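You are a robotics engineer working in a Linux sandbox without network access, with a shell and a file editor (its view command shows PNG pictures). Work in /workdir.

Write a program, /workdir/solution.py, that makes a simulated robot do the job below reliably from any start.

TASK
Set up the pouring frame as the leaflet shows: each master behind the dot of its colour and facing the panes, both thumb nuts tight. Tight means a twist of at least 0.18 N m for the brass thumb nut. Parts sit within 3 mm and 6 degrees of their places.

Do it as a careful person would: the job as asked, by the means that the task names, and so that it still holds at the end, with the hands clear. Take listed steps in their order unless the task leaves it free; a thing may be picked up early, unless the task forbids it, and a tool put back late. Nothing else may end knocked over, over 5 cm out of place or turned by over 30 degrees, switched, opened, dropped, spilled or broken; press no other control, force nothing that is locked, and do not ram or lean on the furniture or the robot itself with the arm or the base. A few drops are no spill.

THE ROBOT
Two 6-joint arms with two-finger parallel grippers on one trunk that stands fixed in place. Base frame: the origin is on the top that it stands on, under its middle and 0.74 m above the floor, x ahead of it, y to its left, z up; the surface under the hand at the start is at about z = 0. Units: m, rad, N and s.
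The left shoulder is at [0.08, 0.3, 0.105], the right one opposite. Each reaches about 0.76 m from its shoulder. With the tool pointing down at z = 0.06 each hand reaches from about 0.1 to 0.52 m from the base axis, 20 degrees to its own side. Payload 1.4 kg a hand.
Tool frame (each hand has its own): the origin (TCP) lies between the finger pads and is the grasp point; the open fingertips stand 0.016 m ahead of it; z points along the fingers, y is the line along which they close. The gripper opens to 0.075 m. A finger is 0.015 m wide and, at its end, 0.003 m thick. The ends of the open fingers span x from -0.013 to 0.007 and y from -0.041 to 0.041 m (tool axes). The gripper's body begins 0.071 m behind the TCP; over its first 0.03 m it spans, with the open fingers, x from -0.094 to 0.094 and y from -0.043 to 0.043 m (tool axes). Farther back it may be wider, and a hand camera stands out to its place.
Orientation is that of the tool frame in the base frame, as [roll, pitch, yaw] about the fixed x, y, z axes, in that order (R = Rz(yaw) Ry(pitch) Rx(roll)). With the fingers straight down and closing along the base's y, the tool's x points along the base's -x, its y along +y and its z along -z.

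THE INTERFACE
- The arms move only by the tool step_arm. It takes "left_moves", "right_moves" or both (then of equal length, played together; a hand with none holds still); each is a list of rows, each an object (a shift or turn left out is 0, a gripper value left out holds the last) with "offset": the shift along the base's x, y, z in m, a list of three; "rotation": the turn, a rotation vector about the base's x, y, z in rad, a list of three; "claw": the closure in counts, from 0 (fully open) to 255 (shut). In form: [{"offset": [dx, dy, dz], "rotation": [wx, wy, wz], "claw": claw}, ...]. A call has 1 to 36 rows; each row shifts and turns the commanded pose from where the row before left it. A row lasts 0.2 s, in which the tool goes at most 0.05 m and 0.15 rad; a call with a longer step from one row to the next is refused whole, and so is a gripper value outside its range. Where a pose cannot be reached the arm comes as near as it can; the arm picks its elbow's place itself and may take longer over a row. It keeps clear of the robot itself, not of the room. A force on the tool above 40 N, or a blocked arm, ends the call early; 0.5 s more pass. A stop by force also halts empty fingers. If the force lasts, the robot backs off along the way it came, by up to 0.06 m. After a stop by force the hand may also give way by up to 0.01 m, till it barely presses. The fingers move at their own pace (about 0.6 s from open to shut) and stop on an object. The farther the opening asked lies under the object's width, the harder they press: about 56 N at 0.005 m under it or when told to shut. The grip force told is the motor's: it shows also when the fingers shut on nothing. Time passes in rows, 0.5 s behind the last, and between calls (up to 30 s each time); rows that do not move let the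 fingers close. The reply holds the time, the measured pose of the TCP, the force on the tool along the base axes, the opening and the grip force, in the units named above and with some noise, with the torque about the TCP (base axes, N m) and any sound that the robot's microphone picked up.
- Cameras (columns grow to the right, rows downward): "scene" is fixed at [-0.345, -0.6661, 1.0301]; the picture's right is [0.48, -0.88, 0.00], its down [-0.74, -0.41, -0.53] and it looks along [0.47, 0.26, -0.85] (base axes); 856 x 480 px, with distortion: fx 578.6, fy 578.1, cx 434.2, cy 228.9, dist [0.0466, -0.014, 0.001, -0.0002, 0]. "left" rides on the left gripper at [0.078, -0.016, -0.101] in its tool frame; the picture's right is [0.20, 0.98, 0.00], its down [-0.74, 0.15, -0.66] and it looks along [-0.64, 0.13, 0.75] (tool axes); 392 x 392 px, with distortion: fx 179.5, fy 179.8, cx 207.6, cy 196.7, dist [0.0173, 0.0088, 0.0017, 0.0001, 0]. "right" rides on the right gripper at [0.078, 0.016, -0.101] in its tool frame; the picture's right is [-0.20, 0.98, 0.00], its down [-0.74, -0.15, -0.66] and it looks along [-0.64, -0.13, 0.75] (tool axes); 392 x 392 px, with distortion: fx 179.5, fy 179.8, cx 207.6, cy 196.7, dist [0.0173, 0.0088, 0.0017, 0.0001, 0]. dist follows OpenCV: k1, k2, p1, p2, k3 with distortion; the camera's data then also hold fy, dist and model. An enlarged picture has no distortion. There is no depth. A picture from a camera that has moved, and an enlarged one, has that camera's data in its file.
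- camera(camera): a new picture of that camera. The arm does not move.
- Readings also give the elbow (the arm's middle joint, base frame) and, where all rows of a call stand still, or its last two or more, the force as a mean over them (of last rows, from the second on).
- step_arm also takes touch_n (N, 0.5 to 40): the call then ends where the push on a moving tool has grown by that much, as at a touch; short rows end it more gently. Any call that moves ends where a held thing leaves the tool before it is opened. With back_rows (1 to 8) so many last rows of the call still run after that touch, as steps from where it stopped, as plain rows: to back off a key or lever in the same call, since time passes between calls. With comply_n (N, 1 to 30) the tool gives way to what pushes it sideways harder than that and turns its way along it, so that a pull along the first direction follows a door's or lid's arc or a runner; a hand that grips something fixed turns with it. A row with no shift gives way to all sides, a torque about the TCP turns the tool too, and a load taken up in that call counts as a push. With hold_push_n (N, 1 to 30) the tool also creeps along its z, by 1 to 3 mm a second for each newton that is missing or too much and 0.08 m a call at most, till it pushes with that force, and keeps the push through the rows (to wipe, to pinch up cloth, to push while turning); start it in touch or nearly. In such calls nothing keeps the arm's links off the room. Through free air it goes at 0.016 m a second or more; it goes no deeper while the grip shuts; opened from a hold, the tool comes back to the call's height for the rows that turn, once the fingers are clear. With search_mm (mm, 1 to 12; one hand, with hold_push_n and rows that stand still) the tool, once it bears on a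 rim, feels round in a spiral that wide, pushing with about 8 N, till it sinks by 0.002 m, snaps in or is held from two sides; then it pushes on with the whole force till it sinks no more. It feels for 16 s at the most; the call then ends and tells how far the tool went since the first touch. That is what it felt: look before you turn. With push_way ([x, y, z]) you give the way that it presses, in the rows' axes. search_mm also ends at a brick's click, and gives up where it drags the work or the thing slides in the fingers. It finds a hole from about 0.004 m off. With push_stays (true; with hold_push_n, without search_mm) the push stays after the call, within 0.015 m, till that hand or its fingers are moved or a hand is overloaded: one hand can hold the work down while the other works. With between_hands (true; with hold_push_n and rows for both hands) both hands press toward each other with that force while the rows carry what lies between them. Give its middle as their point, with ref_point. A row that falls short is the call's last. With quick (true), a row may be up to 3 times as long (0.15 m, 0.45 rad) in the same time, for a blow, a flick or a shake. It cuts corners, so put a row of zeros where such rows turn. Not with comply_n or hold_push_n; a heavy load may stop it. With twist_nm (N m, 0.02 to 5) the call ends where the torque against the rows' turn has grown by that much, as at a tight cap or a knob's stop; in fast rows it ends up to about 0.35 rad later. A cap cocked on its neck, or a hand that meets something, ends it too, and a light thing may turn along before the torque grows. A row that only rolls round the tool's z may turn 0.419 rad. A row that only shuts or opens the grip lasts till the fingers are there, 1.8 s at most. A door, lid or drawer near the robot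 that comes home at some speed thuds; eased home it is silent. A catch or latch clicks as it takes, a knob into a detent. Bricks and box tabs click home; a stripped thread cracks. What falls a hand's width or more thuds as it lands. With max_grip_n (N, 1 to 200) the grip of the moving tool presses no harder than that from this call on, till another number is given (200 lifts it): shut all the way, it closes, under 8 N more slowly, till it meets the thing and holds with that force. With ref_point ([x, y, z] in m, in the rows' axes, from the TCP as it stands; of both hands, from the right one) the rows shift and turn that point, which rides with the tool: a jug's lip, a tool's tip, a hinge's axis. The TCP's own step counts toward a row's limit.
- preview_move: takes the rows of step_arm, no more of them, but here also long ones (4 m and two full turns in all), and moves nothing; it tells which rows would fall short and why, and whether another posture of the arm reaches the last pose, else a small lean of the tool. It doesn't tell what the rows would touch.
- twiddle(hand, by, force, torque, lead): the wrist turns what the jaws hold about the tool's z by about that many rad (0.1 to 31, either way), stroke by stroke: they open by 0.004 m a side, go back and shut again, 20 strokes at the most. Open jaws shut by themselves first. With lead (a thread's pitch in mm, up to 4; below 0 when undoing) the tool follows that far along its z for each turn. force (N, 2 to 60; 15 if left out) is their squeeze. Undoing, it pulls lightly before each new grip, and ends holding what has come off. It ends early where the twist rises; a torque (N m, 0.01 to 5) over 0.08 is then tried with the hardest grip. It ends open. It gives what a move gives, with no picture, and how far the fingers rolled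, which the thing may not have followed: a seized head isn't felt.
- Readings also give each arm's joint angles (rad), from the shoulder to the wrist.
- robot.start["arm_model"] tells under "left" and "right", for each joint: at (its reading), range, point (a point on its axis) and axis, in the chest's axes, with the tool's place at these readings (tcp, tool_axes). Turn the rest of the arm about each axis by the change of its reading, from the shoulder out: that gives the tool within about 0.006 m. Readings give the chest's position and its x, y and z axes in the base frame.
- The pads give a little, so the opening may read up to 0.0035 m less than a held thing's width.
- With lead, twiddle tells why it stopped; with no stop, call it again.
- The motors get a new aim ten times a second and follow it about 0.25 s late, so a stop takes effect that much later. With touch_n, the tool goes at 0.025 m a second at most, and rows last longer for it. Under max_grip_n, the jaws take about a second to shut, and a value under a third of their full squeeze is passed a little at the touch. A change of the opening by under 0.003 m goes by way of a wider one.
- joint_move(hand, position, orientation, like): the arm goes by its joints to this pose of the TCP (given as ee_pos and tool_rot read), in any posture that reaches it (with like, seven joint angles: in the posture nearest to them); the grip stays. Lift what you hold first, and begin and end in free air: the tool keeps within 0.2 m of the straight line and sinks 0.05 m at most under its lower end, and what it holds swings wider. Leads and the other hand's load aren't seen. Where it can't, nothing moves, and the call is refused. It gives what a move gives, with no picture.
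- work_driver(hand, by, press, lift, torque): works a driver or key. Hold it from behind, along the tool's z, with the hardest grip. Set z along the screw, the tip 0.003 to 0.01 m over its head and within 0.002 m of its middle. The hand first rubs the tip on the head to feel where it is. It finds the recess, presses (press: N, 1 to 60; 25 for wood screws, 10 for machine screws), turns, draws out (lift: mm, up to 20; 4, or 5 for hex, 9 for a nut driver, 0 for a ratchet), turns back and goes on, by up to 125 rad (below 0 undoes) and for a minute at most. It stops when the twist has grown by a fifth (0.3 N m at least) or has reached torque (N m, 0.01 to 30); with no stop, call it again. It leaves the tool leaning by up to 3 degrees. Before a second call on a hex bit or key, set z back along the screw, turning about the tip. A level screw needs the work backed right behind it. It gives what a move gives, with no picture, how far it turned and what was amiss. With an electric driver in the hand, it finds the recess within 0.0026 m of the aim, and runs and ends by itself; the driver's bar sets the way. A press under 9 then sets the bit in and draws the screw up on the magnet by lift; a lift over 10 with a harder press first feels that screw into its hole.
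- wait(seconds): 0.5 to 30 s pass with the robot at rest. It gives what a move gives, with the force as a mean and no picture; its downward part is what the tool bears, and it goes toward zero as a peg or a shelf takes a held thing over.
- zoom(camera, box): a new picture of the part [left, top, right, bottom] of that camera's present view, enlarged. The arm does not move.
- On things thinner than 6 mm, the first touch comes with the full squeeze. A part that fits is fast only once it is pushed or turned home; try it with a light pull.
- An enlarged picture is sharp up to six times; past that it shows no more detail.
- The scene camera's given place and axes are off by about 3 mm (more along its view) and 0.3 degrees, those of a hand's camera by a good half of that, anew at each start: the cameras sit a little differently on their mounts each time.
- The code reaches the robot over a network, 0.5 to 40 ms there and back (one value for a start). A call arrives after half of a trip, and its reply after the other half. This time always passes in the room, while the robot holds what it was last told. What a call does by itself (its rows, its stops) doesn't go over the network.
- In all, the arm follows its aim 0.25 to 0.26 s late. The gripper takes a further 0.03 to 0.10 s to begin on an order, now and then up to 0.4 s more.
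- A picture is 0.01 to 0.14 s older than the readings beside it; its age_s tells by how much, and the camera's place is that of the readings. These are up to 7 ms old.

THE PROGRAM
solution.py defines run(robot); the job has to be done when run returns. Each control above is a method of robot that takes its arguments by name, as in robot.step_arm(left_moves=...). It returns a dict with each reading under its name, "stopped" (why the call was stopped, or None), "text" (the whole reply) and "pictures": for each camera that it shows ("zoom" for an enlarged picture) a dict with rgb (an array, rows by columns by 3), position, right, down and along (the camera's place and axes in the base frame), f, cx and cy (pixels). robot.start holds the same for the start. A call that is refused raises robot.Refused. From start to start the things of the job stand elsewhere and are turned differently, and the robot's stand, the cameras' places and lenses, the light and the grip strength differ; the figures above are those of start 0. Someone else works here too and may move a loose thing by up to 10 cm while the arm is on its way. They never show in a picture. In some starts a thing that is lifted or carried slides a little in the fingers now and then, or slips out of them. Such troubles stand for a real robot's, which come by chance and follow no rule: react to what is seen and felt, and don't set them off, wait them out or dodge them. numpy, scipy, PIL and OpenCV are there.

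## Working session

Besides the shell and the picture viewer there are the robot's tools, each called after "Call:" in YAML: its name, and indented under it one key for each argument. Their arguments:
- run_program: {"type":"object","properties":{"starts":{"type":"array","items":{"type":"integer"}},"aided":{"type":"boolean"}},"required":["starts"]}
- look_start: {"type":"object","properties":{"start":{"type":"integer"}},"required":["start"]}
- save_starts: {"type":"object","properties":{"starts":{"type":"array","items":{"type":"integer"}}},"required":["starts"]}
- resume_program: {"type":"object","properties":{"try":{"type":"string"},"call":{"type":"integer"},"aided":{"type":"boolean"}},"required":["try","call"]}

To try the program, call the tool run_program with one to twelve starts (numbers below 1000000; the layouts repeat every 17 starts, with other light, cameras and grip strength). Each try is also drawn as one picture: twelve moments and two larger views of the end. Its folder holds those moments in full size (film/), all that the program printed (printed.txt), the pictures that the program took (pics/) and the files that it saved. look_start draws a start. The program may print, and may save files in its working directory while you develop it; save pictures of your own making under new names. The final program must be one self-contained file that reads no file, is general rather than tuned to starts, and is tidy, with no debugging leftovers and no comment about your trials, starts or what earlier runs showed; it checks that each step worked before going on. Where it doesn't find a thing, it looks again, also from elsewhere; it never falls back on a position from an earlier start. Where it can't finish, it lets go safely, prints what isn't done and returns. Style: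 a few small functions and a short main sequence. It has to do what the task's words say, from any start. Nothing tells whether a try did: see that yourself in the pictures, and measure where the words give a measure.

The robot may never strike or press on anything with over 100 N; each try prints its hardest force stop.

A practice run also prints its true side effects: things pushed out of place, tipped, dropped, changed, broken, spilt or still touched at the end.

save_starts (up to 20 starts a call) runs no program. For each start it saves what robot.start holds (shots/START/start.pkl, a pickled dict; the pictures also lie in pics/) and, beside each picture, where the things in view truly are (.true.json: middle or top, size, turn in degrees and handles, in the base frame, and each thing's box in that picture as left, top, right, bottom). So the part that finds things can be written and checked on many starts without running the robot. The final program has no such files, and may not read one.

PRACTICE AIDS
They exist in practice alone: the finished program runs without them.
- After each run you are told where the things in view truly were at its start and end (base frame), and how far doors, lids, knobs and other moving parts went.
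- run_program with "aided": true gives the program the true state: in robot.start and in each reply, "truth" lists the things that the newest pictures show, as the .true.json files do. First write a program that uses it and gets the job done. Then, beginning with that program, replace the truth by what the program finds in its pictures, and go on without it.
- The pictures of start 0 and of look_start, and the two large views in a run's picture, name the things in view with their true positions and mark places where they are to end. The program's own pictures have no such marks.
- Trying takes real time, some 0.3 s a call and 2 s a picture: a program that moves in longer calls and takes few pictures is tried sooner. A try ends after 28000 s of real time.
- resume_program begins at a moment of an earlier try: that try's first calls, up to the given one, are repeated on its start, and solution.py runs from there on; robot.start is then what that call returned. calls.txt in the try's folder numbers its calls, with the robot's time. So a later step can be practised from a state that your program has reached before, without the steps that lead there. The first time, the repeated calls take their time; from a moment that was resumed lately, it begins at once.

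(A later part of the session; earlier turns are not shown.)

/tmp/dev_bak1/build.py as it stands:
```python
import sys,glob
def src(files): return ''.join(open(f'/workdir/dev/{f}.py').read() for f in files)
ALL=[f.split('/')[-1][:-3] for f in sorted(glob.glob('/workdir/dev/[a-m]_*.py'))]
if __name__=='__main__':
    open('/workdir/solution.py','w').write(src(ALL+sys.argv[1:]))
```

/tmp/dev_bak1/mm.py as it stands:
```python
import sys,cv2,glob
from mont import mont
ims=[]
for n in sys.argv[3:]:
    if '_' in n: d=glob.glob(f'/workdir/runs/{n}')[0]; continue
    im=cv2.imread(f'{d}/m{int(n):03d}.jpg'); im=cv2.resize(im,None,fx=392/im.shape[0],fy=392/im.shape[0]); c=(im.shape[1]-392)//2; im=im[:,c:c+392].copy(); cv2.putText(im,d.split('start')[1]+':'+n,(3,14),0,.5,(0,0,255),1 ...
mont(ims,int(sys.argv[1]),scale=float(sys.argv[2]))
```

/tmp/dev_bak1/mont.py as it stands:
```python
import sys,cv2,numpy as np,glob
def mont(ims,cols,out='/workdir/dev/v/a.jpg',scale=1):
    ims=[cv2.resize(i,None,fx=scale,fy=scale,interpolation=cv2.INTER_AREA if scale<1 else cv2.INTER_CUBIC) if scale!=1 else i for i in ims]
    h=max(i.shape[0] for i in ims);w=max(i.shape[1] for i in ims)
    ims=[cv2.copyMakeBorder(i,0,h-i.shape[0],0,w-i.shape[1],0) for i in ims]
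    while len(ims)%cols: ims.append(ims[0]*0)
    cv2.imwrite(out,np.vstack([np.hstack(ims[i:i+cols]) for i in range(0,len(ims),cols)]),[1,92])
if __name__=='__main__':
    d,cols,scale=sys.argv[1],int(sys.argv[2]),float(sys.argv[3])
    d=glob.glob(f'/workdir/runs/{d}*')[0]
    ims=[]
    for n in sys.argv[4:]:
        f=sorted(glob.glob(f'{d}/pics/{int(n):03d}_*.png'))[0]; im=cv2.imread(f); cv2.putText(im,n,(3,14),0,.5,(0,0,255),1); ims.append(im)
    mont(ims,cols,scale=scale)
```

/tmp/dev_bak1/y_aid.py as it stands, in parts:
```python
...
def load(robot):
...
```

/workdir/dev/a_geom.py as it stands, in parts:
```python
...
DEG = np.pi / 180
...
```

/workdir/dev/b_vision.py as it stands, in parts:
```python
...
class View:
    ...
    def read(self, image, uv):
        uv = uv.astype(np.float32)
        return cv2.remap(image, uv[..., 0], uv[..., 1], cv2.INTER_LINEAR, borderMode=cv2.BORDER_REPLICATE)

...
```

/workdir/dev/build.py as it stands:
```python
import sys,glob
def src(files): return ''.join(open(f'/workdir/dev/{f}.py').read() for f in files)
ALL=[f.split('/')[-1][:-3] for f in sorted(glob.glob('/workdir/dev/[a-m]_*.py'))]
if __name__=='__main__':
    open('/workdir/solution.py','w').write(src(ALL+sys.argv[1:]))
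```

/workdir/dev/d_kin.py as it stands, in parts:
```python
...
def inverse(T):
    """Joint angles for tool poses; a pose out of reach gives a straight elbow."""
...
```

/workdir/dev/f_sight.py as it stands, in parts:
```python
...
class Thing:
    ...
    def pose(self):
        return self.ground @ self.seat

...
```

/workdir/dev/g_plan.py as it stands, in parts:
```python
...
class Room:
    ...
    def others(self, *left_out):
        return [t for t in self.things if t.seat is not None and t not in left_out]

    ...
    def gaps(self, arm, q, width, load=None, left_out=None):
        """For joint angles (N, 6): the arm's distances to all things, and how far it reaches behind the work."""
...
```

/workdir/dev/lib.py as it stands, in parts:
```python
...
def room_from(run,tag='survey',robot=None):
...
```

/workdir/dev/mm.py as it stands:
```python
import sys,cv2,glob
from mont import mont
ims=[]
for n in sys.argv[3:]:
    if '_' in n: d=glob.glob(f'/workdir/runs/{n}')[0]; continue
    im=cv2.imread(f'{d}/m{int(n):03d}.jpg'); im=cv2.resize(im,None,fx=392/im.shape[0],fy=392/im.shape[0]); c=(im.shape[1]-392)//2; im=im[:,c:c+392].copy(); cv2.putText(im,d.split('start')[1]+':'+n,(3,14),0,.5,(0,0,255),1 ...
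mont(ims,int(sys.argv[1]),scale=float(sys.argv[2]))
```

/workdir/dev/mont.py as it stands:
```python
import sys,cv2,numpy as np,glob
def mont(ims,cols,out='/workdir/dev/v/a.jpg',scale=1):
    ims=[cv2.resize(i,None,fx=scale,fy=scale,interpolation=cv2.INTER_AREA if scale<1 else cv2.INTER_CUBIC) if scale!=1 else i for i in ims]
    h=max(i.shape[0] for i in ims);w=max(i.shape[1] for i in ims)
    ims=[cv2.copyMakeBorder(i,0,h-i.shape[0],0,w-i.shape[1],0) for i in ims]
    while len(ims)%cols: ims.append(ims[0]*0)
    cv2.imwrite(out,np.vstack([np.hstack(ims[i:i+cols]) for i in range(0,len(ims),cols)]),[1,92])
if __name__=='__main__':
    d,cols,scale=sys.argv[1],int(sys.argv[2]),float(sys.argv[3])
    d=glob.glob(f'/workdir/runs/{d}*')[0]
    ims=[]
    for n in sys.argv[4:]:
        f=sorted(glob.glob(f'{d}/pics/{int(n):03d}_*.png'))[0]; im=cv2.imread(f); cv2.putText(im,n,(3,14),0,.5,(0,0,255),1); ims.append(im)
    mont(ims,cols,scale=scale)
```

```bash
cd /workdir && sed -n 258,296p /tmp/l30.txt | cut -c1-150; echo; sed -n 608,633p /tmp/l32.txt | cut -c1-150; echo; sed -n 150,171p /tmp/l19.txt | cut -c1-150;  sed -n 336,352p /tmp/l19.txt | cut -c1-150
```

```text
   #174 right FORMER met 0.96 [ 0.12  0.08 -0.02 -0.07 -0.44 -0.08] sd [0.31 0.34 0.61]
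  confirm former true-believed [0.79 1.49 0.08] tilt 0 span 22/22.1 at [  0. -75.  20.]
== silver [ 0.2  -0.53  0.  ] right lean 30 w 11 at [ 0.  0. 35.] t 560.6
  set_jaws 25.0 -> 24.8 f=0
   #175 right MASTER_BOARD met 0.94 [ -0.2    0.13  -0.89 -17.14  -8.32  -0.33] sd [0.19 0.46 0.58]
  settle True t=580 miss [ 0.01  0.2   0.    0.06  0.07 -0.19]
   #176 right MASTER_BOARD met 0.72 [ -0.06   0.05  -0.98 -16.31   0.48   0.15] sd [0.09 0.23 0.3 ]
  settle True t=584 miss [-0.11  0.02 -0.06  0.83  0.03  0.07]
  settle True t=585 miss [-0.22 -0.09  0.13  0.1  -0.16 -0.13]
  set_jaws 0.0 -> 9.7 f=60
   #177 right silver met 0.39 [-0.32  0.09 -0.13  0.39 -0.68  0.5 ] sd [0.28 1.6  0.53]
   #178 right silver met 0.44 [ 5.    0.19 -0.26  0.36 -9.41  3.73] sd [0.35 2.76 1.37]
  locate_load silver true-believed [-0.44 -8.93 -1.37] tilt 1 span 41/41.3 at [ -35. -301.   58.]
  put_in frame [ 0. 75. 22.]
   #179 right FRAME met 0.88 [-0.16  0.09  0.09 -0.55  0.14  1.93] sd [0.16 0.26 0.45]
   #180 right silver met 0.41 [-0.93  0.12 -0.12  0.32 -0.69 -0.72] sd [0.19 1.14 0.53]
   #181 right silver met 0.28 [ -6.17  -1.29   0.16   2.71 -21.74 -24.45] sd [0.29 1.56 1.44]
  locate_load silver true-believed [-0.54  9.09  1.97] tilt 1 span 42/41.3 at [  1.  71. 144.]
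  settle True t=607 miss [-0.12  0.11  0.24 -0.16  0.29 -0.82]
   #182 right FRAME met 0.95 [-0.01  0.12  0.01 -0.31  0.59  0.51] sd [0.06 0.13 0.16]
   #183 right silver met 0.38 [-0.41 -0.41  0.05  0.79 -0.54 -0.73] sd [0.27 1.42 0.53]
   #184 right silver met 0.49 [ 8.8  -0.08 -0.23  0.71 -6.23  3.06] sd [0.37 3.27 1.61]
  locate_load silver true-believed [-1.13  9.25  1.25] tilt 1 span 42/41.3 at [-0. 75. 61.]
  settle True t=611 miss [ 0.18  0.1  -0.22 -0.12  0.57 -0.16]
    push lag [0.13 0.05 1.85] on frame [ 0.46 75.16 26.89]
    push lag [ 0.4  -0.11  2.47] on frame [ 0.67 75.08 20.41]
    push lag [ 0.3  -0.11  2.37] on frame [ 0.58 75.06 20.31]
  set_jaws 19.7 -> 19.5 f=0
   #185 right FRAME met 0.92 [ 0.04  0.12 -0.05  0.42 -0.21  0.41] sd [0.07 0.13 0.18]
   #186 right silver met 0.17 [-0.56 -0.87  2.88 -0.28  0.21 -0.14] sd [0.39 0.59 0.56]
   #187 right FRAME met 0.88 [ 0.14 -0.43 -0.19  1.2  -0.3  -1.21] sd [0.14 0.19 0.34]
   #188 right silver met 0.42 [ 1.15  0.44 -1.36  0.22 -0.46 -0.01] sd [0.58 0.53 0.7 ]
   #189 right FRAME met 0.71 [-0.03  0.02 -0.08  0.07 -0.79  0.17] sd [0.15 0.25 0.44]
   #190 right silver met 0.00 [ 0.  0. -0.  0.  0. -0.] sd [0.7 0.7 0.7]
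   #191 right FRAME met 0.88 [-0.27 -0.07  0.17  0.58 -0.44  1.95] sd [0.08 0.18 0.4 ]
   #192 right silver met 0.10 [ 0.82 -0.31  0.56 -0.1  -0.35  0.23] sd [0.59 0.57 0.64]
!! TROUBLE the silver is not where it was put in confirm t 643.2
  found frame 1.00 [ 292.05 -235.27    1.86]
  found master board 0.94 [ 182.87 -501.02    0.11]

    push lag [ 0.01 -0.83  0.87] on frame [14.98 -0.69 64.88]
    push lag [-0.09 -0.32 -0.02] on frame [14.55 -0.24 55.84]
    push lag [ 0.02 -0.31  0.29] on frame [14.63 -0.26 47.14]
    push lag [ 0.62 -1.21  0.09] on frame [15.43 -1.19 38.26]
    push lag [ 0.03 -0.5   0.69] on frame [14.9  -0.46 29.96]
    push lag [-0.06 -0.58  1.2 ] on frame [14.88 -0.4  22.34]
    push lag [ 0.05 -0.16  4.11] on frame [15.04  0.04 17.45]
    push lag [ 0.36 -0.57  3.59] on frame [15.31 -0.4  15.75]
  set_jaws 12.9 -> 13.0 f=0
   #244 right FRAME met 0.98 [ 0.12 -0.03 -0.04  0.17  0.6   0.42] sd [0.11 0.11 0.29]
   #245 right PANE met 1.00 [-0.02  0.19  0.1   0.03 -0.   -0.04] sd [0.48 1.   0.5 ]
  confirm pane true-believed [ 0.72 -0.77  0.04] tilt 0 span 70/70.1 at [14. -0. 51.]
== plate [ 0.16 -0.    0.  ] left lean 23 w 44 at [0. 0. 8.] t 1240.3
  set_jaws 58.0 -> 57.6 f=0
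   #246 left PLATE met 0.97 [ 0.33 -0.06  0.06  0.23 -1.94  0.5 ] sd [0.09 0.22 0.23]
  settle True t=1270 miss [ 0.33 -0.1   0.08 -0.09  0.48 -0.42]
   #247 left PLATE met 0.96 [ 0.13 -0.09 -0.16 -0.77 -1.12  0.31] sd [0.07 0.09 0.12]
  settle True t=1274 miss [-0.24  0.14 -0.13 -0.5  -0.08  0.19]
  settle True t=1275 miss [-0.31  0.08 -0.29 -0.2   0.75  0.1 ]
  set_jaws 0.0 -> 43.5 f=55
   #248 left PLATE met 0.98 [ 0.06  0.54 -0.2  -0.1   0.84 -0.08] sd [0.07 0.08 0.11]
  locate_load plate true-believed [ 1.22  0.76 -0.15] tilt 2 span 17/16.7 at [-196.   34.   42.]
  put_in frame [ 0.  0. 86.]
  STOP stopped in row 9 (left hand): the held thing left the tool; the commanded pose is now the measured one
  NOTE {"left joints allow a turn about the tool's z of": [1.396, -2.793], 'stopped in row 9 (left hand)': 'the held thing left the tool; the commande
!! TROUBLE the plate slipped out of the fingers in move t 1282.1

    push lag [ 0.54 -0.08  1.52] on frame [  0.6  -25.07  11.27]
    push lag [ 0.65 -0.17  3.97] on frame [  0.64 -25.14   8.96]
    push lag [ 0.55 -0.07  4.07] on frame [  0.54 -25.04   9.06]
  set_jaws 24.3 -> 24.7 f=0
   #104 left FRAME met 0.89 [ 0.06  0.27 -0.04 -1.15 -0.49  0.56] sd [0.13 0.09 0.15]
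   #105 left FORMER met 1.00 [ 0.17 -0.19 -0.56  0.32 -0.12  0.1 ] sd [0.33 0.25 0.59]
  confirm former true-believed [-0.32 -0.01 -0.1 ] tilt 0 span 22/22.0 at [  0. -25.  20.]
== former [0.31 0.03 0.  ] left lean 15 w 16 at [ 0.  0. 15.] t 553.8
  set_jaws 30.0 -> 30.1 f=0
   #106 left FORMER met 1.00 [-0.18 -0.01  0.2   1.61 -1.43  0.14] sd [0.19 0.19 1.02]
  settle True t=571 miss [ 0.24 -0.14  0.35 -0.75  0.32 -0.55]
   #107 left FORMER met 0.90 [-0.19 -0.15  0.34 -0.28 -0.39  0.05] sd [0.2  0.23 0.81]
  settle True t=572 miss [ 0.07  0.11 -0.21  0.14  0.5  -0.44]
  settle True t=577 miss [ 0.18  0.12 -0.21 -1.03  1.39 -2.15]
  set_jaws 0.0 -> 14.7 f=56
   #108 left FORMER met 0.51 [-1.61  2.93  0.   -1.5  -0.74 -0.7 ] sd [0.33 0.39 1.03]
   #109 left FORMER met 1.00 [-0.06  0.23  0.01 -1.04 -0.68  0.72] sd [0.26 0.3  0.86]
  locate_load former true-believed [-0.66  0.71 -0.25] tilt 0 span 22/22.0 at [ -25. -158.  104.]
  put_in frame [  0. -75.   9.]
!! TROUBLE there is no room for the hand at the former in put_in t 581.1
    push lag [ 0.8 -1.3  1.3] on frame [ -24.51 -159.15   94.56]
  put_in None [315.12  29.11   0.  ]
   #163 right FRAME met 0.89 [-0.03  0.05 -0.08  0.82 -0.67  0.64] sd [0.13 0.25 0.44]
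   #164 right copper met 0.54 [ 0.63 -1.7  -2.67  0.02 -0.16 -0.06] sd [0.29 0.46 0.67]
  confirm copper true-believed [-1.31 -0.6   0.57] tilt 6 span 49/47.1 at [ -1. -25.  45.]
== teal [ 0.31 -0.07  0.01] right lean 15 w 6 at [ 0.  0. 31.] t 897.6
  set_jaws 20.0 -> 19.7 f=0
   #165 right MASTER_BOARD met 0.84 [ 0.16 -0.03  0.08  0.73 -0.02 -0.37] sd [0.06 0.18 0.21]
  settle True t=911 miss [ 0.03 -0.03  0.02  0.26  0.11 -0.79]
   #166 right MASTER_BOARD met 0.84 [ 0.03 -0.06 -0.16  1.41 -1.13 -0.26] sd [0.08 0.21 0.2 ]
  settle True t=916 miss [-0.24  0.38 -0.04 -0.68 -0.37 -0.11]
  settle True t=917 miss [-0.01  0.15 -0.04 -0.07  0.35 -0.76]
  set_jaws 0.0 -> 4.8 f=57
   #167 right teal met 0.76 [ 0.82  0.32  0.07 -0.4   1.46  0.54] sd [0.22 0.95 1.03]
  locate_load teal true-believed [ 1.22 -1.51 -0.48] tilt 1 span 39/38.9 at [ -26. -260.   64.]
  put_in frame [  0. -75.  22.]
!! TROUBLE there is no room for the hand at the teal in put_in t 920.7
    push lag [0.2 0.2 0.2] on frame [ -26.29 -260.09   45.28]
  put_in master board [24.2 22.   5. ]
```

```bash
cd /workdir && cat > dev/d1.py <<'E'
exec(open('/workdir/dev/lib.py').read())
st=pickle.load(open('runs/016_start20/state_end.pkl','rb'))
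room=room_from('016_start20','end')
for a,x in zip(room.arms,st['arms']): a.q=inverse(x[3]); print(a.name,a.q,len(a.truth.sightings),a.truth.stand[:3,3],a.truth.offsets/DEG)
arm=room.arms[1]
names=['table','p0','p1','p2','baseL','other','baseR']+[t.name for t in room.others() for _ in t.shape.boxes]+['own']
g,b=room.gaps(arm,arm.q[None],.075); print({n:round(x*1e3) for n,x in zip(names,g[0]) if x<.04}, arm.pose[:3,3], room.frame.pose[:3,3])
E
python3 dev/d1.py; grep -n "BOARD" /tmp/l24.txt | awk '$6>0.45' | cut -c1-130 | head -50;  grep found /tmp/l24.txt | head -4
```

```text
left [ 1.9  -0.3   1.8   1.2  -0.   -0.01] 0 [0.06 0.3  0.  ] [0. 0. 0. 0. 0. 0.]
right [ 0.82 -0.09  1.66  1.11 -0.2  -1.68] 6 [ 0.02 -0.29 -0.  ] [-2.68  0.36 -0.57 -3.91 -2.27  5.22]
{'p2': 39} [ 0.28 -0.04  0.21] [ 0.32  0.07 -0.  ]
32:   #28 right MASTER_BOARD met 0.57 [  0.29   1.57   1.31  19.47   5.55 -15.73] sd [0.29 0.28 0.77]
33:   #29 right MASTER_BOARD met 0.54 [  0.25  -1.11   1.16 -19.78  -5.66 -16.6 ] sd [0.29 0.27 0.8 ]
34:   #30 right MASTER_BOARD met 0.50 [  0.32   1.51   1.31  19.14   3.14 -15.92] sd [0.3  0.49 0.8 ]
35:   #31 right MASTER_BOARD met 0.48 [  0.41  -1.19   1.11 -19.34  -2.14 -16.33] sd [0.3  0.46 0.82]
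38:   #34 right DIVIDER_BOARD met 0.71 [ 0.25 -0.   -0.76 -1.42 -1.18 -3.75] sd [0.45 0.22 0.72]
39:   #35 right DIVIDER_BOARD met 0.76 [ 0.14 -0.03 -0.77 -1.13 -0.58 -4.16] sd [0.21 0.24 0.78]
41:   #37 right PANE_BOARD met 0.99 [-0.3   0.12  1.15  1.73 -1.13  0.49] sd [0.15 0.21 0.42]
55:   #51 right MASTER_BOARD met 0.49 [-0.07 -0.06 -1.75  0.2   8.01 -0.83] sd [0.33 0.3  0.84]
76:   #72 right DIVIDER_BOARD met 0.89 [-0.05  0.09 -2.47 -9.46  1.8  -2.27] sd [0.24 0.44 0.76]
89:   #85 right MASTER_BOARD met 0.86 [-0.08  0.12 -1.67 -0.89  0.42 -0.13] sd [0.15 0.4  0.62]
90:   #86 right MASTER_BOARD met 0.70 [ 0.03 -0.34 -1.69  0.92 -0.54 -0.14] sd [0.16 0.44 0.68]
101:   #97 right MASTER_BOARD met 0.92 [-0.14 -0.   -0.18  1.86  0.44 -1.05] sd [0.1  0.13 0.38]
222:   #136 right MASTER_BOARD met 0.83 [ 0.29 -0.22  0.01  3.   -0.04  0.14] sd [0.07 0.14 0.16]
224:   #137 right MASTER_BOARD met 0.81 [ 0.15 -0.22  0.11  2.96 -0.64  0.12] sd [0.08 0.13 0.15]
250:   #148 left MASTER_BOARD met 0.95 [-0.15  0.04  0.28  2.92 -1.47 -1.49] sd [0.08 0.17 0.22]
252:   #149 left MASTER_BOARD met 0.90 [-0.02 -0.    0.17  2.12 -1.75 -0.62] sd [0.08 0.17 0.19]
277:   #157 right MASTER_BOARD met 0.92 [ 0.19 -0.03  0.25  1.71  0.48  0.18] sd [0.08 0.17 0.21]
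279:   #158 right MASTER_BOARD met 0.93 [ 0.03 -0.08  0.28  2.24 -0.27  0.03] sd [0.07 0.17 0.18]
303:   #166 right MASTER_BOARD met 0.94 [ 0.14 -0.01  0.17  1.79 -0.07 -0.18] sd [0.06 0.14 0.19]
305:   #167 right MASTER_BOARD met 0.93 [ 0.1  -0.05  0.01  2.85 -0.66 -0.15] sd [0.06 0.12 0.17]
330:   #176 right DIVIDER_BOARD met 0.57 [ 0.53 -0.   -0.11 -4.21 -0.18 -0.77] sd [0.41 0.27 0.55]
332:   #177 right DIVIDER_BOARD met 0.85 [ 0.22 -0.04  0.17 -5.75  1.5   1.73] sd [0.34 0.24 0.42]
348:   #178 right DIVIDER_BOARD met 0.56 [ 0.57  0.02  0.09 -3.27  0.63 -0.58] sd [0.45 0.28 0.57]
350:   #179 right DIVIDER_BOARD met 0.80 [ 0.21 -0.04 -0.03 -6.32  0.07  1.34] sd [0.39 0.26 0.46]
366:   #180 right DIVIDER_BOARD met 0.52 [ 0.7  -0.03 -0.09 -7.31 -0.16 -0.12] sd [0.34 0.26 0.54]
368:   #181 right DIVIDER_BOARD met 0.47 [-0.82 -0.07 -2.42 -0.42  4.31 -6.17] sd [0.49 0.16 1.44]
369:   #182 right DIVIDER_BOARD met 0.65 [ -0.07   0.11  -2.3  -12.84  -2.04 -10.09] sd [0.44 0.2  0.95]
372:   #185 right DIVIDER_BOARD met 0.46 [-0.03  0.08 -2.15  3.4  -4.78  0.66] sd [0.54 0.19 1.38]
377:   #190 right DIVIDER_BOARD met 0.87 [  0.04   0.04  -2.31 -11.46  -0.38  -2.44] sd [0.26 0.48 0.86]
389:   #192 right DIVIDER_BOARD met 0.70 [ 0.76 -0.02 -0.39 -7.77 -0.6  -0.01] sd [0.44 0.29 0.57]
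391:   #193 right DIVIDER_BOARD met 0.81 [ 0.3  -0.07 -0.21 -9.64 -0.33  1.45] sd [0.34 0.24 0.43]
407:   #194 right DIVIDER_BOARD met 0.57 [  0.52   0.06  -0.23 -11.27  -0.74  -0.18] sd [0.4  0.33 0.68]
409:   #195 right DIVIDER_BOARD met 0.79 [ 0.23 -0.03 -0.24 -9.79 -0.5   1.21] sd [0.35 0.24 0.43]
425:   #196 right DIVIDER_BOARD met 0.57 [ 0.63  0.03 -0.08 -9.94 -0.07 -0.46] sd [0.35 0.28 0.57]
427:   #197 right DIVIDER_BOARD met 0.83 [ 0.18 -0.08 -0.19 -9.61 -0.49  1.32] sd [0.33 0.24 0.43]
  found frame 1.00 [329.1   71.46  -0.07]
  found master board 0.86 [ 202.14 -174.29   -0.54]
  found divider board 0.89 [ 317.48 -503.53    0.  ]
  found pane board 0.99 [ 418.51 -197.42    0.  ]
```

```bash
cd /workdir && grep -n "PANE_BOARD" /tmp/l31.txt | cut -c1-130 | head -30; grep -n "PANE_BOARD" /tmp/l19.txt | cut -c1-130; grep -n "MASTER_BOARD" /tmp/l30.txt | awk '$6>0.45' | cut -c1-130; python3 dev/mm.py 4 1 016_start24 72 177 34 016_start30 175 176 177 178 184
```

```text
55:   #51 right PANE_BOARD met 0.25 [ 0.02 -0.01 -2.06 11.16 -4.99 -1.93] sd [0.66 0.57 1.01]
56:   #52 right PANE_BOARD met 0.69 [ -0.03  -0.24   0.2    2.4  -13.5    0.29] sd [0.46 0.56 0.95]
57:   #53 right PANE_BOARD met 0.27 [ 0.09  0.21 -2.82 -9.89  9.52 -0.6 ] sd [0.57 1.1  1.69]
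75:   #71 right PANE_BOARD met 0.49 [-0.23  0.34 -1.86  5.47 13.14  1.37] sd [0.19 0.37 1.12]
76:   #72 right PANE_BOARD met 0.20 [-0.19  0.    0.12  1.83  0.9  -1.88] sd [0.64 0.65 1.23]
77:   #73 right PANE_BOARD met 0.95 [ -0.1   -0.42   0.21   1.88 -16.29   0.63] sd [0.64 0.51 0.98]
83:   #79 right PANE_BOARD met 0.35 [  0.12  -0.22   2.97  -5.67 -12.19   0.04] sd [0.25 0.48 0.98]
84:   #80 right PANE_BOARD met 0.24 [ 0.02  0.22 -0.95 -0.86  0.99  0.32] sd [0.33 0.34 1.59]
85:   #81 right PANE_BOARD met 0.31 [ 0.05 -0.21  0.07 -0.88  7.41 -0.74] sd [0.15 1.96 0.93]
97:   #93 right PANE_BOARD met 0.29 [-0.11  0.   -1.07 -3.67  2.46 -1.36] sd [0.18 0.69 0.89]
98:   #94 right PANE_BOARD met 0.34 [ 0.36 -0.03 -1.54 -8.23  2.64  2.07] sd [0.48 1.12 1.18]
99:   #95 right PANE_BOARD met 0.12 [  0.05  -0.05   5.36 -13.87   6.06  -1.44] sd [0.37 0.71 1.34]
100:   #96 right PANE_BOARD met 0.26 [  0.29  -0.02   5.29 -15.36   4.39   2.48] sd [0.46 0.91 1.5 ]
101:   #97 right PANE_BOARD met 0.17 [-0.11  0.41 -5.57 -2.42  2.88 -0.34] sd [0.38 0.4  1.18]
102:   #98 right PANE_BOARD met 0.32 [-0.15 -0.81  3.2  14.97 -4.8   3.19] sd [0.64 0.31 0.6 ]
103:   #99 left PANE_BOARD met 0.04 [-0.08 -0.09 -6.7   2.77 -0.07 -0.35] sd [1.85 1.81 2.52]
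104:   #100 left PANE_BOARD met 0.41 [  0.08   0.16   0.33   0.85 -13.16   0.9 ] sd [0.14 1.44 0.77]
105:   #101 left PANE_BOARD met 0.18 [ 0.05  0.19  0.2   6.34 -1.23 -0.62] sd [1.35 0.41 1.46]
107:   #103 left PANE_BOARD met 0.25 [-0.65  0.03 -4.29 11.51  1.6  -4.82] sd [0.54 0.42 1.31]
108:   #104 left PANE_BOARD met 0.28 [ 0.09  0.89 -1.94 -4.64 14.06 -3.87] sd [1.2  1.43 1.28]
109:   #105 left PANE_BOARD met 0.05 [-0.02 -0.14 -2.49  3.06 -3.92 -0.49] sd [1.29 1.42 2.21]
110:   #106 right PANE_BOARD met 0.99 [ 0.03 -0.41  0.14  1.46 -4.66  1.39] sd [0.2  0.4  0.44]
111:   #107 right PANE_BOARD met 0.22 [  0.04  -0.54   2.78   4.49 -11.75   8.54] sd [1.38 0.99 1.04]
112:   #108 right PANE_BOARD met 0.31 [ 0.64  0.08 -3.72 -4.12  6.4   9.41] sd [0.45 0.21 0.89]
113:   #109 scene PANE_BOARD met 0.49 [-0.31  0.04 -1.11  6.25 -6.88  4.22] sd [1.24 0.09 0.99]
114:   #110 scene PANE_BOARD met 0.31 [ 0.02  0.   -2.94  8.48  2.83  0.46] sd [0.24 1.33 1.57]
115:   #111 scene PANE_BOARD met 0.30 [-0.35 -0.01 -3.06 16.7  -2.46 -1.55] sd [0.28 1.48 1.56]
116:   #112 right PANE_BOARD met 0.27 [-0.16 -0.85 -1.98  3.18 -0.06  6.15] sd [1.23 8.59 0.63]
117:   #113 right PANE_BOARD met 0.31 [ 0.04  0.21  1.8  -3.32 12.79  9.69] sd [0.44 0.51 0.74]
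118:   #114 right PANE_BOARD met 0.42 [ 0.2  -0.77  0.33 15.22  0.36 -1.48] sd [1.15 8.42 0.87]
33:   #29 right PANE_BOARD met 0.94 [-0.07 -0.22 -0.67  1.46 -4.2   1.23] sd [0.19 0.14 0.48]
482:   #212 right PANE_BOARD met 0.97 [ 0.19 -0.06 -0.03 -0.59  0.23  0.52] sd [0.09 0.18 0.27]
484:   #213 right PANE_BOARD met 0.97 [ 0.11 -0.21 -0.    0.15 -0.8   1.11] sd [0.14 0.17 0.26]
531:   #227 left PANE_BOARD met 0.25 [  0.22  -0.15  -2.86   8.95   4.05 -10.53] sd [0.23 2.04 0.47]
533:   #228 right PANE_BOARD met 0.77 [ 0.11 -0.09 -0.76  1.95  1.59  0.9 ] sd [0.16 0.2  0.48]
534:   #229 right PANE_BOARD met 0.10 [  0.03   0.2   -0.65 -13.82  -0.88   2.85] sd [2.6  1.08 1.38]
535:   #230 right PANE_BOARD met 0.31 [-0.01  0.32  2.04 13.18 -7.54 -0.2 ] sd [0.66 0.48 1.32]
536:   #231 right PANE_BOARD met 0.43 [  0.01  -0.2    3.13   6.1  -15.78   0.31] sd [0.21 0.83 1.12]
537:   #232 right PANE_BOARD met 0.26 [ 0.31 -0.12 -0.23  4.24 14.52  0.85] sd [0.24 0.51 1.02]
538:   #233 right PANE_BOARD met 0.22 [ 0.01  0.22 -0.25  1.05  3.22 -0.18] sd [0.29 0.31 1.39]
539:   #234 right PANE_BOARD met 0.26 [-0.03 -0.29  3.98 -6.35  3.15 -1.75] sd [0.28 0.48 1.06]
540:   #235 right PANE_BOARD met 0.78 [-0.15 -0.44 -0.84  4.28 -0.05  0.61] sd [0.2  0.19 0.35]
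541:   #236 right PANE_BOARD met 0.77 [-0.01 -0.73  3.55  2.7   8.1  -1.67] sd [0.57 0.33 0.57]
542:   #237 right PANE_BOARD met 0.41 [ 0.05  1.09  3.59  6.2  -4.35  4.5 ] sd [0.28 1.05 1.09]
543:   #238 right PANE_BOARD met 0.28 [  0.6   -0.43  -1.66 -11.37   6.15   4.81] sd [0.32 0.82 1.14]
544:   #239 left PANE_BOARD met 0.28 [ -0.27  -0.19   5.99   0.37 -13.22   0.95] sd [0.76 0.24 0.98]
545:   #240 left PANE_BOARD met 0.34 [ 0.31  1.99  2.04 -0.82 -6.21 -1.62] sd [0.32 0.97 1.03]
546:   #241 left PANE_BOARD met 0.18 [-0.14  0.14  0.54 -7.51 -7.59 -1.36] sd [0.93 1.32 1.7 ]
547:   #242 left PANE_BOARD met 0.10 [ -0.    -0.01  -0.15 -14.25  -0.92  -0.19] sd [0.95 1.48 2.28]
558:   #243 left PANE_BOARD met 0.23 [  0.19  -0.03  -2.76   8.12   4.49 -10.83] sd [0.22 1.84 0.48]
560:   #244 right PANE_BOARD met 0.77 [-0.04 -0.05 -0.66  1.51  0.24  0.97] sd [0.15 0.19 0.47]
561:   #245 right PANE_BOARD met 0.17 [  0.02   0.04  -0.05 -14.07  -0.36   0.3 ] sd [1.23 0.73 0.81]
562:   #246 right PANE_BOARD met 0.26 [ 0.01  0.   -0.35 16.94 -7.64 -0.38] sd [0.49 0.49 1.33]
563:   #247 right PANE_BOARD met 0.44 [ -0.01  -0.12   3.22   5.91 -14.97   0.11] sd [0.2  0.81 1.13]
564:   #248 right PANE_BOARD met 0.29 [ 0.22 -0.23 -0.09  2.24 16.05  1.16] sd [0.24 0.5  1.  ]
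565:   #249 right PANE_BOARD met 0.16 [ 0.01 -0.19  0.79  1.37  4.11 -0.67] sd [0.35 0.33 1.39]
566:   #250 right PANE_BOARD met 0.25 [-0.09 -0.16  5.99 -9.67  9.41 -1.86] sd [0.24 0.53 1.05]
567:   #251 right PANE_BOARD met 0.76 [-0.29 -0.46 -0.73  4.31 -0.79  1.53] sd [0.2  0.2  0.35]
568:   #252 right PANE_BOARD met 0.39 [-0.08  1.22  3.42  8.42  1.31  4.49] sd [0.3  1.05 1.11]
569:   #253 right PANE_BOARD met 0.79 [-0.1  -0.75  3.38  3.62  7.69 -1.87] sd [0.55 0.33 0.55]
570:   #254 right PANE_BOARD met 0.23 [ -0.01  -0.63  -1.89 -11.02  10.57   2.74] sd [0.32 1.06 1.22]
571:   #255 left PANE_BOARD met 0.27 [ -0.11   0.01   6.03   0.55 -12.74   0.06] sd [0.78 0.23 0.98]
572:   #256 left PANE_BOARD met 0.30 [  0.19   2.28   2.26  -2.11 -11.77  -2.71] sd [0.3  0.94 1.01]
573:   #257 left PANE_BOARD met 0.20 [ 0.02 -0.17 -2.17 -8.35 -0.96  0.23] sd [0.88 1.05 1.61]
574:   #258 right PANE_BOARD met 0.21 [ -0.16  -0.15   5.85 -10.11 -12.97  -1.67] sd [0.61 0.6  1.03]
575:   #259 left PANE_BOARD met 0.35 [-0.01 -2.36  0.04 -5.4   0.37  2.23] sd [0.31 0.66 1.01]
576:   #260 left PANE_BOARD met 0.43 [ -0.01  -2.38   0.03  -5.86 -11.26   2.33] sd [0.34 0.32 1.14]
587:   #261 left PANE_BOARD met 0.77 [-0.25  0.3   0.09  0.66 -0.15  0.28] sd [0.07 0.92 0.21]
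589:   #262 left PANE_BOARD met 0.62 [-0.43  0.75 -0.16  0.01  0.23 -0.21] sd [0.09 0.3  0.19]
52:   #48 right MASTER_BOARD met 0.47 [-0.08 -0.8  -1.64 12.   -7.94  1.06] sd [0.09 0.63 1.18]
53:   #49 right MASTER_BOARD met 0.50 [  0.03   0.74  -1.63 -12.04   9.02  -2.13] sd [0.09 0.65 1.15]
66:   #62 right MASTER_BOARD met 0.62 [ -0.03   0.1   -0.74  -1.27 -12.3   -1.79] sd [0.09 0.19 0.38]
67:   #63 right MASTER_BOARD met 0.62 [ 0.15 -0.16 -0.72  1.28 12.31 -1.81] sd [0.09 0.21 0.39]
90:   #86 right MASTER_BOARD met 0.50 [-0.02 -0.17 -0.95 -3.96  4.84  0.56] sd [0.49 0.38 0.94]
91:   #87 right MASTER_BOARD met 0.52 [ 0.02  0.14 -0.95  4.2  -5.06  1.05] sd [0.44 0.31 0.79]
107:   #103 left MASTER_BOARD met 0.47 [ -0.11  -0.32   0.84   8.61 -14.51  -0.33] sd [0.23 0.37 1.16]
108:   #104 left MASTER_BOARD met 0.49 [ 0.1   0.02 -1.11  0.3  -3.11 -1.07] sd [0.18 0.14 0.79]
109:   #105 left MASTER_BOARD met 0.51 [-0.05 -0.04 -1.09 -0.29  3.08 -1.19] sd [0.18 0.13 0.75]
123:   #119 right MASTER_BOARD met 0.57 [ -0.05   0.34   2.88 -27.93  -3.58  -3.41] sd [1.27 0.25 0.71]
126:   #122 scene MASTER_BOARD met 0.94 [-0.02 -0.34 -0.1   0.51 -2.19 -3.66] sd [0.14 0.12 0.6 ]
127:   #123 scene MASTER_BOARD met 0.88 [ 0.    0.35 -0.09 -0.53  2.2  -3.74] sd [0.15 0.12 0.64]
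142:   #138 right MASTER_BOARD met 0.93 [ -0.47   0.24  -0.48 -18.21  -5.03  -1.54] sd [0.09 0.11 0.35]
262:   #175 right MASTER_BOARD met 0.94 [ -0.2    0.13  -0.89 -17.14  -8.32  -0.33] sd [0.19 0.46 0.58]
264:   #176 right MASTER_BOARD met 0.72 [ -0.06   0.05  -0.98 -16.31   0.48   0.15] sd [0.09 0.23 0.3 ]
```

View /workdir/dev/v/a.jpg

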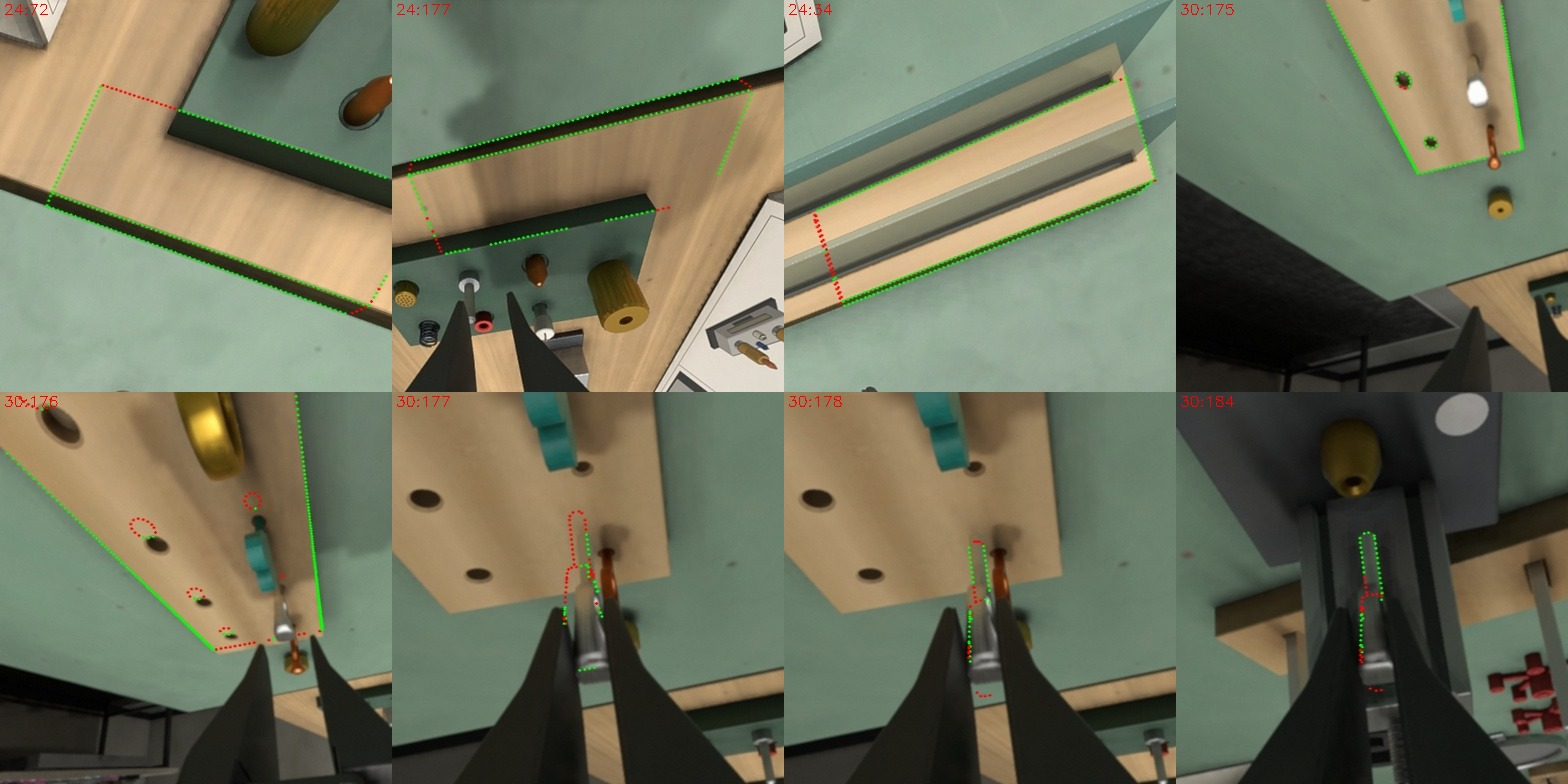

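```bash
cd /workdir && grep -n "==\|TROUBLE" /tmp/l27.txt | head -12 | cut -c1-120; sed -n 134,148p /tmp/l27.txt | cut -c1-130; sed -n 184,194p /tmp/l27.txt | cut -c1-130; python3 - <<'E'
import cv2,sys,glob
sys.path.insert(0,'dev')
from mont import mont
fs=sorted(glob.glob('runs/016_start27/film/*'));print(fs[:3],len(fs))
mont([cv2.imread(f) for f in (fs[0],fs[-1])],2,scale=1)
E
```

```text
110:== former [0.46 0.1  0.  ] left lean 15 w 16 at [ 0.  0. 15.] t 326.8
137:== former [ 0.24 -0.22  0.  ] left lean 30 w 16 at [ 0.  0. 16.] t 384.6
145:!! TROUBLE the fingers missed the former in pick t 406.7
163:== former [ 0.24 -0.22  0.  ] left lean 30 w 16 at [ 0.  0. 16.] t 434.1
188:== former [ 0.51 -0.15  0.  ] right lean 30 w 16 at [ 0.  0. 16.] t 501.4
193:!! TROUBLE the former is not where it was seen in pick t 528.2
322:== former [ 0.55 -0.23  0.  ] right lean 30 w 16 at [ 0.  0. 16.] t 711.5
347:== former [ 0.51 -0.52  0.  ] right lean 30 w 16 at [ 0.  0. 16.] t 770.4
350:!! TROUBLE the former is not where it was seen in pick t 784.9
472:== former [ 0.55 -0.54  0.  ] right lean 30 w 16 at [ 0.  0. 16.] t 890.6
475:!! TROUBLE the former is not where it was seen in pick t 910.4
591:== former [ 0.19 -0.44  0.  ] right lean 30 w 16 at [ 0.  0. 16.] t 1016.8
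   #101 left FRAME met 0.80 [ 0.05  0.38 -0.25 -1.03 -0.09  0.03] sd [0.23 0.17 0.35]
   #102 left FORMER met 0.94 [ 0.32 -0.02  0.78 -0.32  0.11  0.21] sd [0.29 0.34 0.61]
  confirm former true-believed [-0.32  0.05 -0.21] tilt 0 span 22/22.1 at [ 0. 75. 20.]
== former [ 0.24 -0.22  0.  ] left lean 30 w 16 at [ 0.  0. 16.] t 384.6
  set_jaws 30.0 -> 29.5 f=0
   #103 left FORMER met 0.99 [ 0.01 -0.07  0.19  1.66  0.88 -1.01] sd [0.47 0.36 0.52]
  settle True t=397 miss [-0.18  0.02 -0.04 -0.09 -0.74 -0.2 ]
   #104 left FORMER met 0.97 [-0.04  0.01  0.26  0.43  0.5  -0.64] sd [0.48 0.36 0.38]
  settle True t=400 miss [-0.19  0.11  0.23 -0.71  0.35 -0.42]
  settle False t=404 miss [-0.18  0.51 -0.03 -1.01  1.56 -4.29]
  set_jaws 30.0 -> 29.5 f=0
!! TROUBLE the fingers missed the former in pick t 406.7
   #105 right FORMER met 0.37 [-0.   -0.08 -0.08  0.9   0.18  0.54] sd [0.21 0.91 2.1 ]
   #106 right NUT met 0.16 [ 0.01  0.04 -1.49  4.32  0.32 -0.2 ] sd [0.23 1.12 2.44]
   #107 right FORMER met 0.07 [-0.03 -0.01  0.12  4.82 -8.65  0.15] sd [0.54 0.56 2.42]
  set_jaws 24.8 -> 24.9 f=0
   #118 left FRAME met 0.91 [ 0.03  0.06  0.09 -0.05 -0.71 -0.12] sd [0.17 0.09 0.15]
   #119 left FORMER met 0.97 [ 0.18 -0.12 -0.01 -0.05 -0.1   0.03] sd [0.21 0.57 0.36]
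  confirm former true-believed [-0.15 -0.   -0.03] tilt 0 span 22/22.0 at [ 0. 25. 20.]
== former [ 0.51 -0.15  0.  ] right lean 30 w 16 at [ 0.  0. 16.] t 501.4
  set_jaws 30.0 -> 30.4 f=0
   #120 right FORMER met 0.91 [-0.08 -0.09 -0.19 -1.71  0.78 -0.49] sd [0.26 0.55 0.52]
  settle True t=528 miss [-0.15 -0.02 -0.02 -0.69  0.85  1.39]
   #121 right FORMER met 0.07 [-0.04  0.05  0.    7.82  7.4   1.82] sd [1.26 2.4  1.28]
!! TROUBLE the former is not where it was seen in pick t 528.2
   #122 right FORMER met 0.23 [-0.02  0.03 -0.04 -3.88 -5.08 -0.73] sd [1.02 0.93 2.18]
['runs/016_start27/film/00_0s.png', 'runs/016_start27/film/01_49s.png', 'runs/016_start27/film/02_101s.png'] 12
```

View /workdir/dev/v/a.jpg

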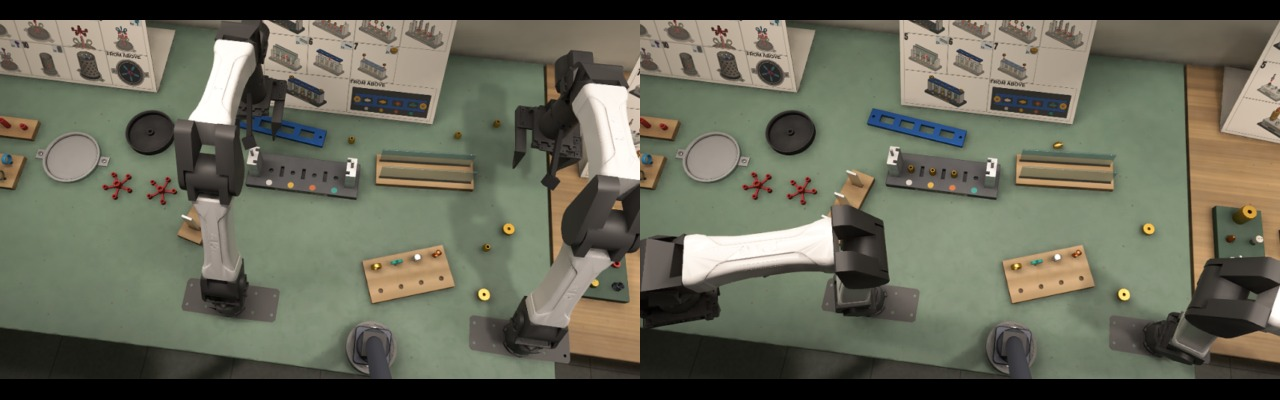

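```bash
cd /workdir && ls runs/016_start27/film runs/016_start27 | head -30 | tr '\n' ' '; python3 - <<'E'
import cv2,sys,glob
sys.path.insert(0,'dev')
from mont import mont
fs=sorted(glob.glob('runs/016_start27/film/*'))
ims=[cv2.resize(cv2.imread(f)[60:260,340:600],(392,302)) for f in fs[4:8]]
import numpy as np
ims=[np.vstack([i,np.zeros((90,392,3),np.uint8)]) for i in ims]
ims+=[cv2.resize(cv2.imread(f'runs/016_start27/m{n:03d}.jpg'),(392,392)) for n in (120,121,122,104)]
mont(ims,4,scale=1)
E
sed -n 194,230p /tmp/l27.txt | awk '$5>0.5' | cut -c1-120
```

```text
runs/016_start27: calls.txt film film.png log.txt m001.jpg m002.jpg m003.jpg m004.jpg m005.jpg m006.jpg m007.jpg m008.jpg m009.jpg m010.jpg m011.jpg m012.jpg m013.jpg m014.jpg m015.jpg m016.jpg m017.jpg m018.jpg m019.jpg m020.jpg m021.jpg m022.jpg m023.jpg m024.jpg m025.jpg 
```

View /workdir/dev/v/a.jpg

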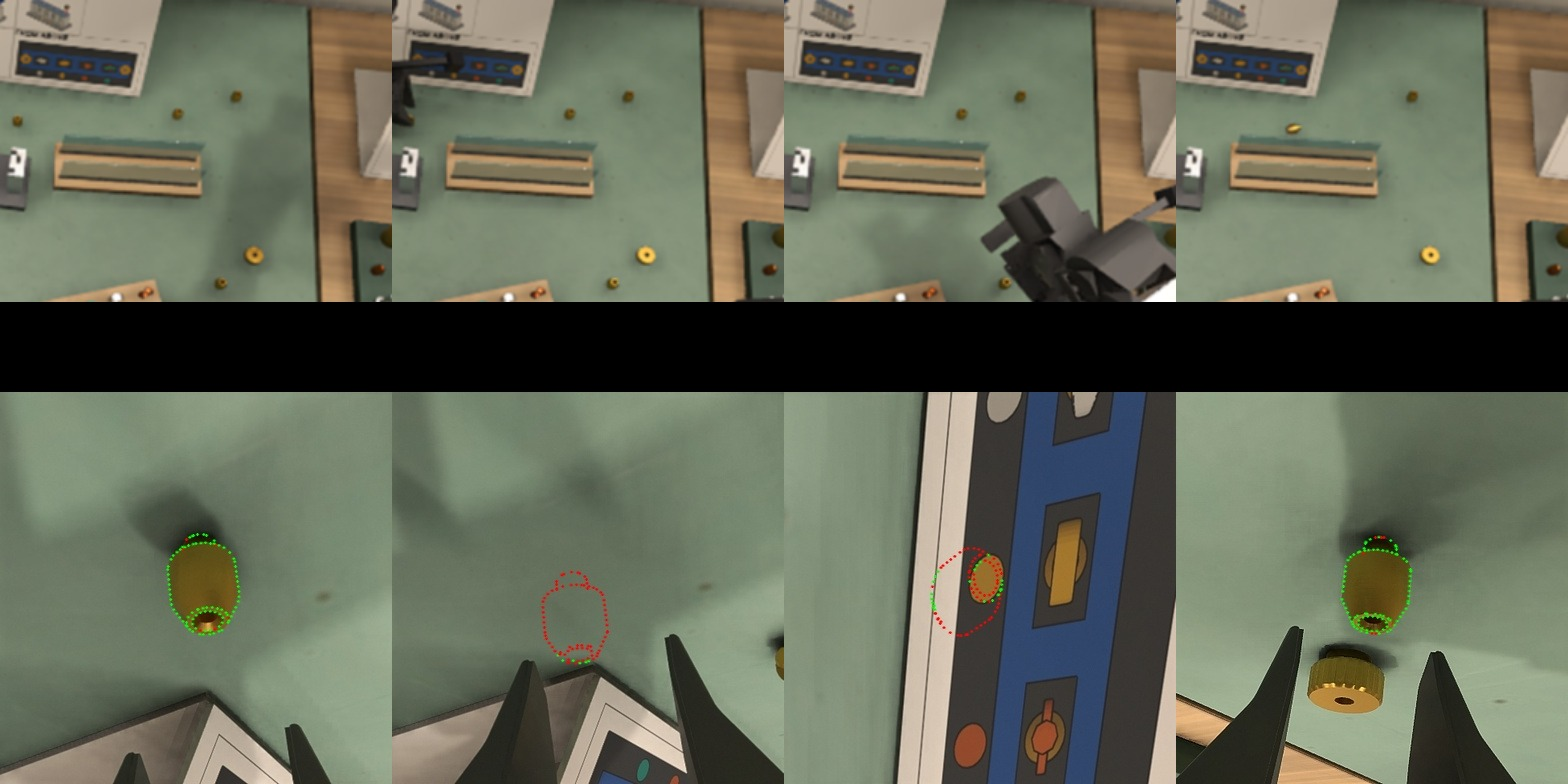

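```bash
cd /workdir && awk '{print}' runs/016_start27/calls.txt | grep -n "" | awk -F: '{print $0}' | cut -c1-110 | grep -E " (39[5-9]|40[0-7]|5[12][0-9])\.?[0-9]* ?s" | head -50; head -3 runs/016_start27/calls.txt | cut -c1-200
```

```text
173:173 396.4 s step_arm
174:174 397.1 s step_arm
175:175 397.1 s zoom
176:176 398.3 s step_arm
177:177 399.0 s step_arm
178:178 399.8 s step_arm
179:179 400.7 s step_arm
180:180 401.4 s step_arm
181:181 402.1 s step_arm
182:182 402.9 s step_arm
183:183 403.6 s step_arm
184:184 404.4 s step_arm
185:185 405.1 s step_arm
186:186 406.7 s step_arm
187:187 407.4 s step_arm
244:244 512.0 s step_arm
245:245 520.4 s step_arm
246:246 523.2 s step_arm
247:247 523.2 s zoom
248:248 524.4 s step_arm
249:249 525.2 s step_arm
250:250 526.0 s step_arm
251:251 526.8 s step_arm
252:252 527.5 s step_arm
253:253 528.2 s step_arm
254:254 528.3 s zoom
255:255 529.5 s step_arm
1 1.2 s step_arm
2 3.4 s step_arm
3 3.4 s zoom
```

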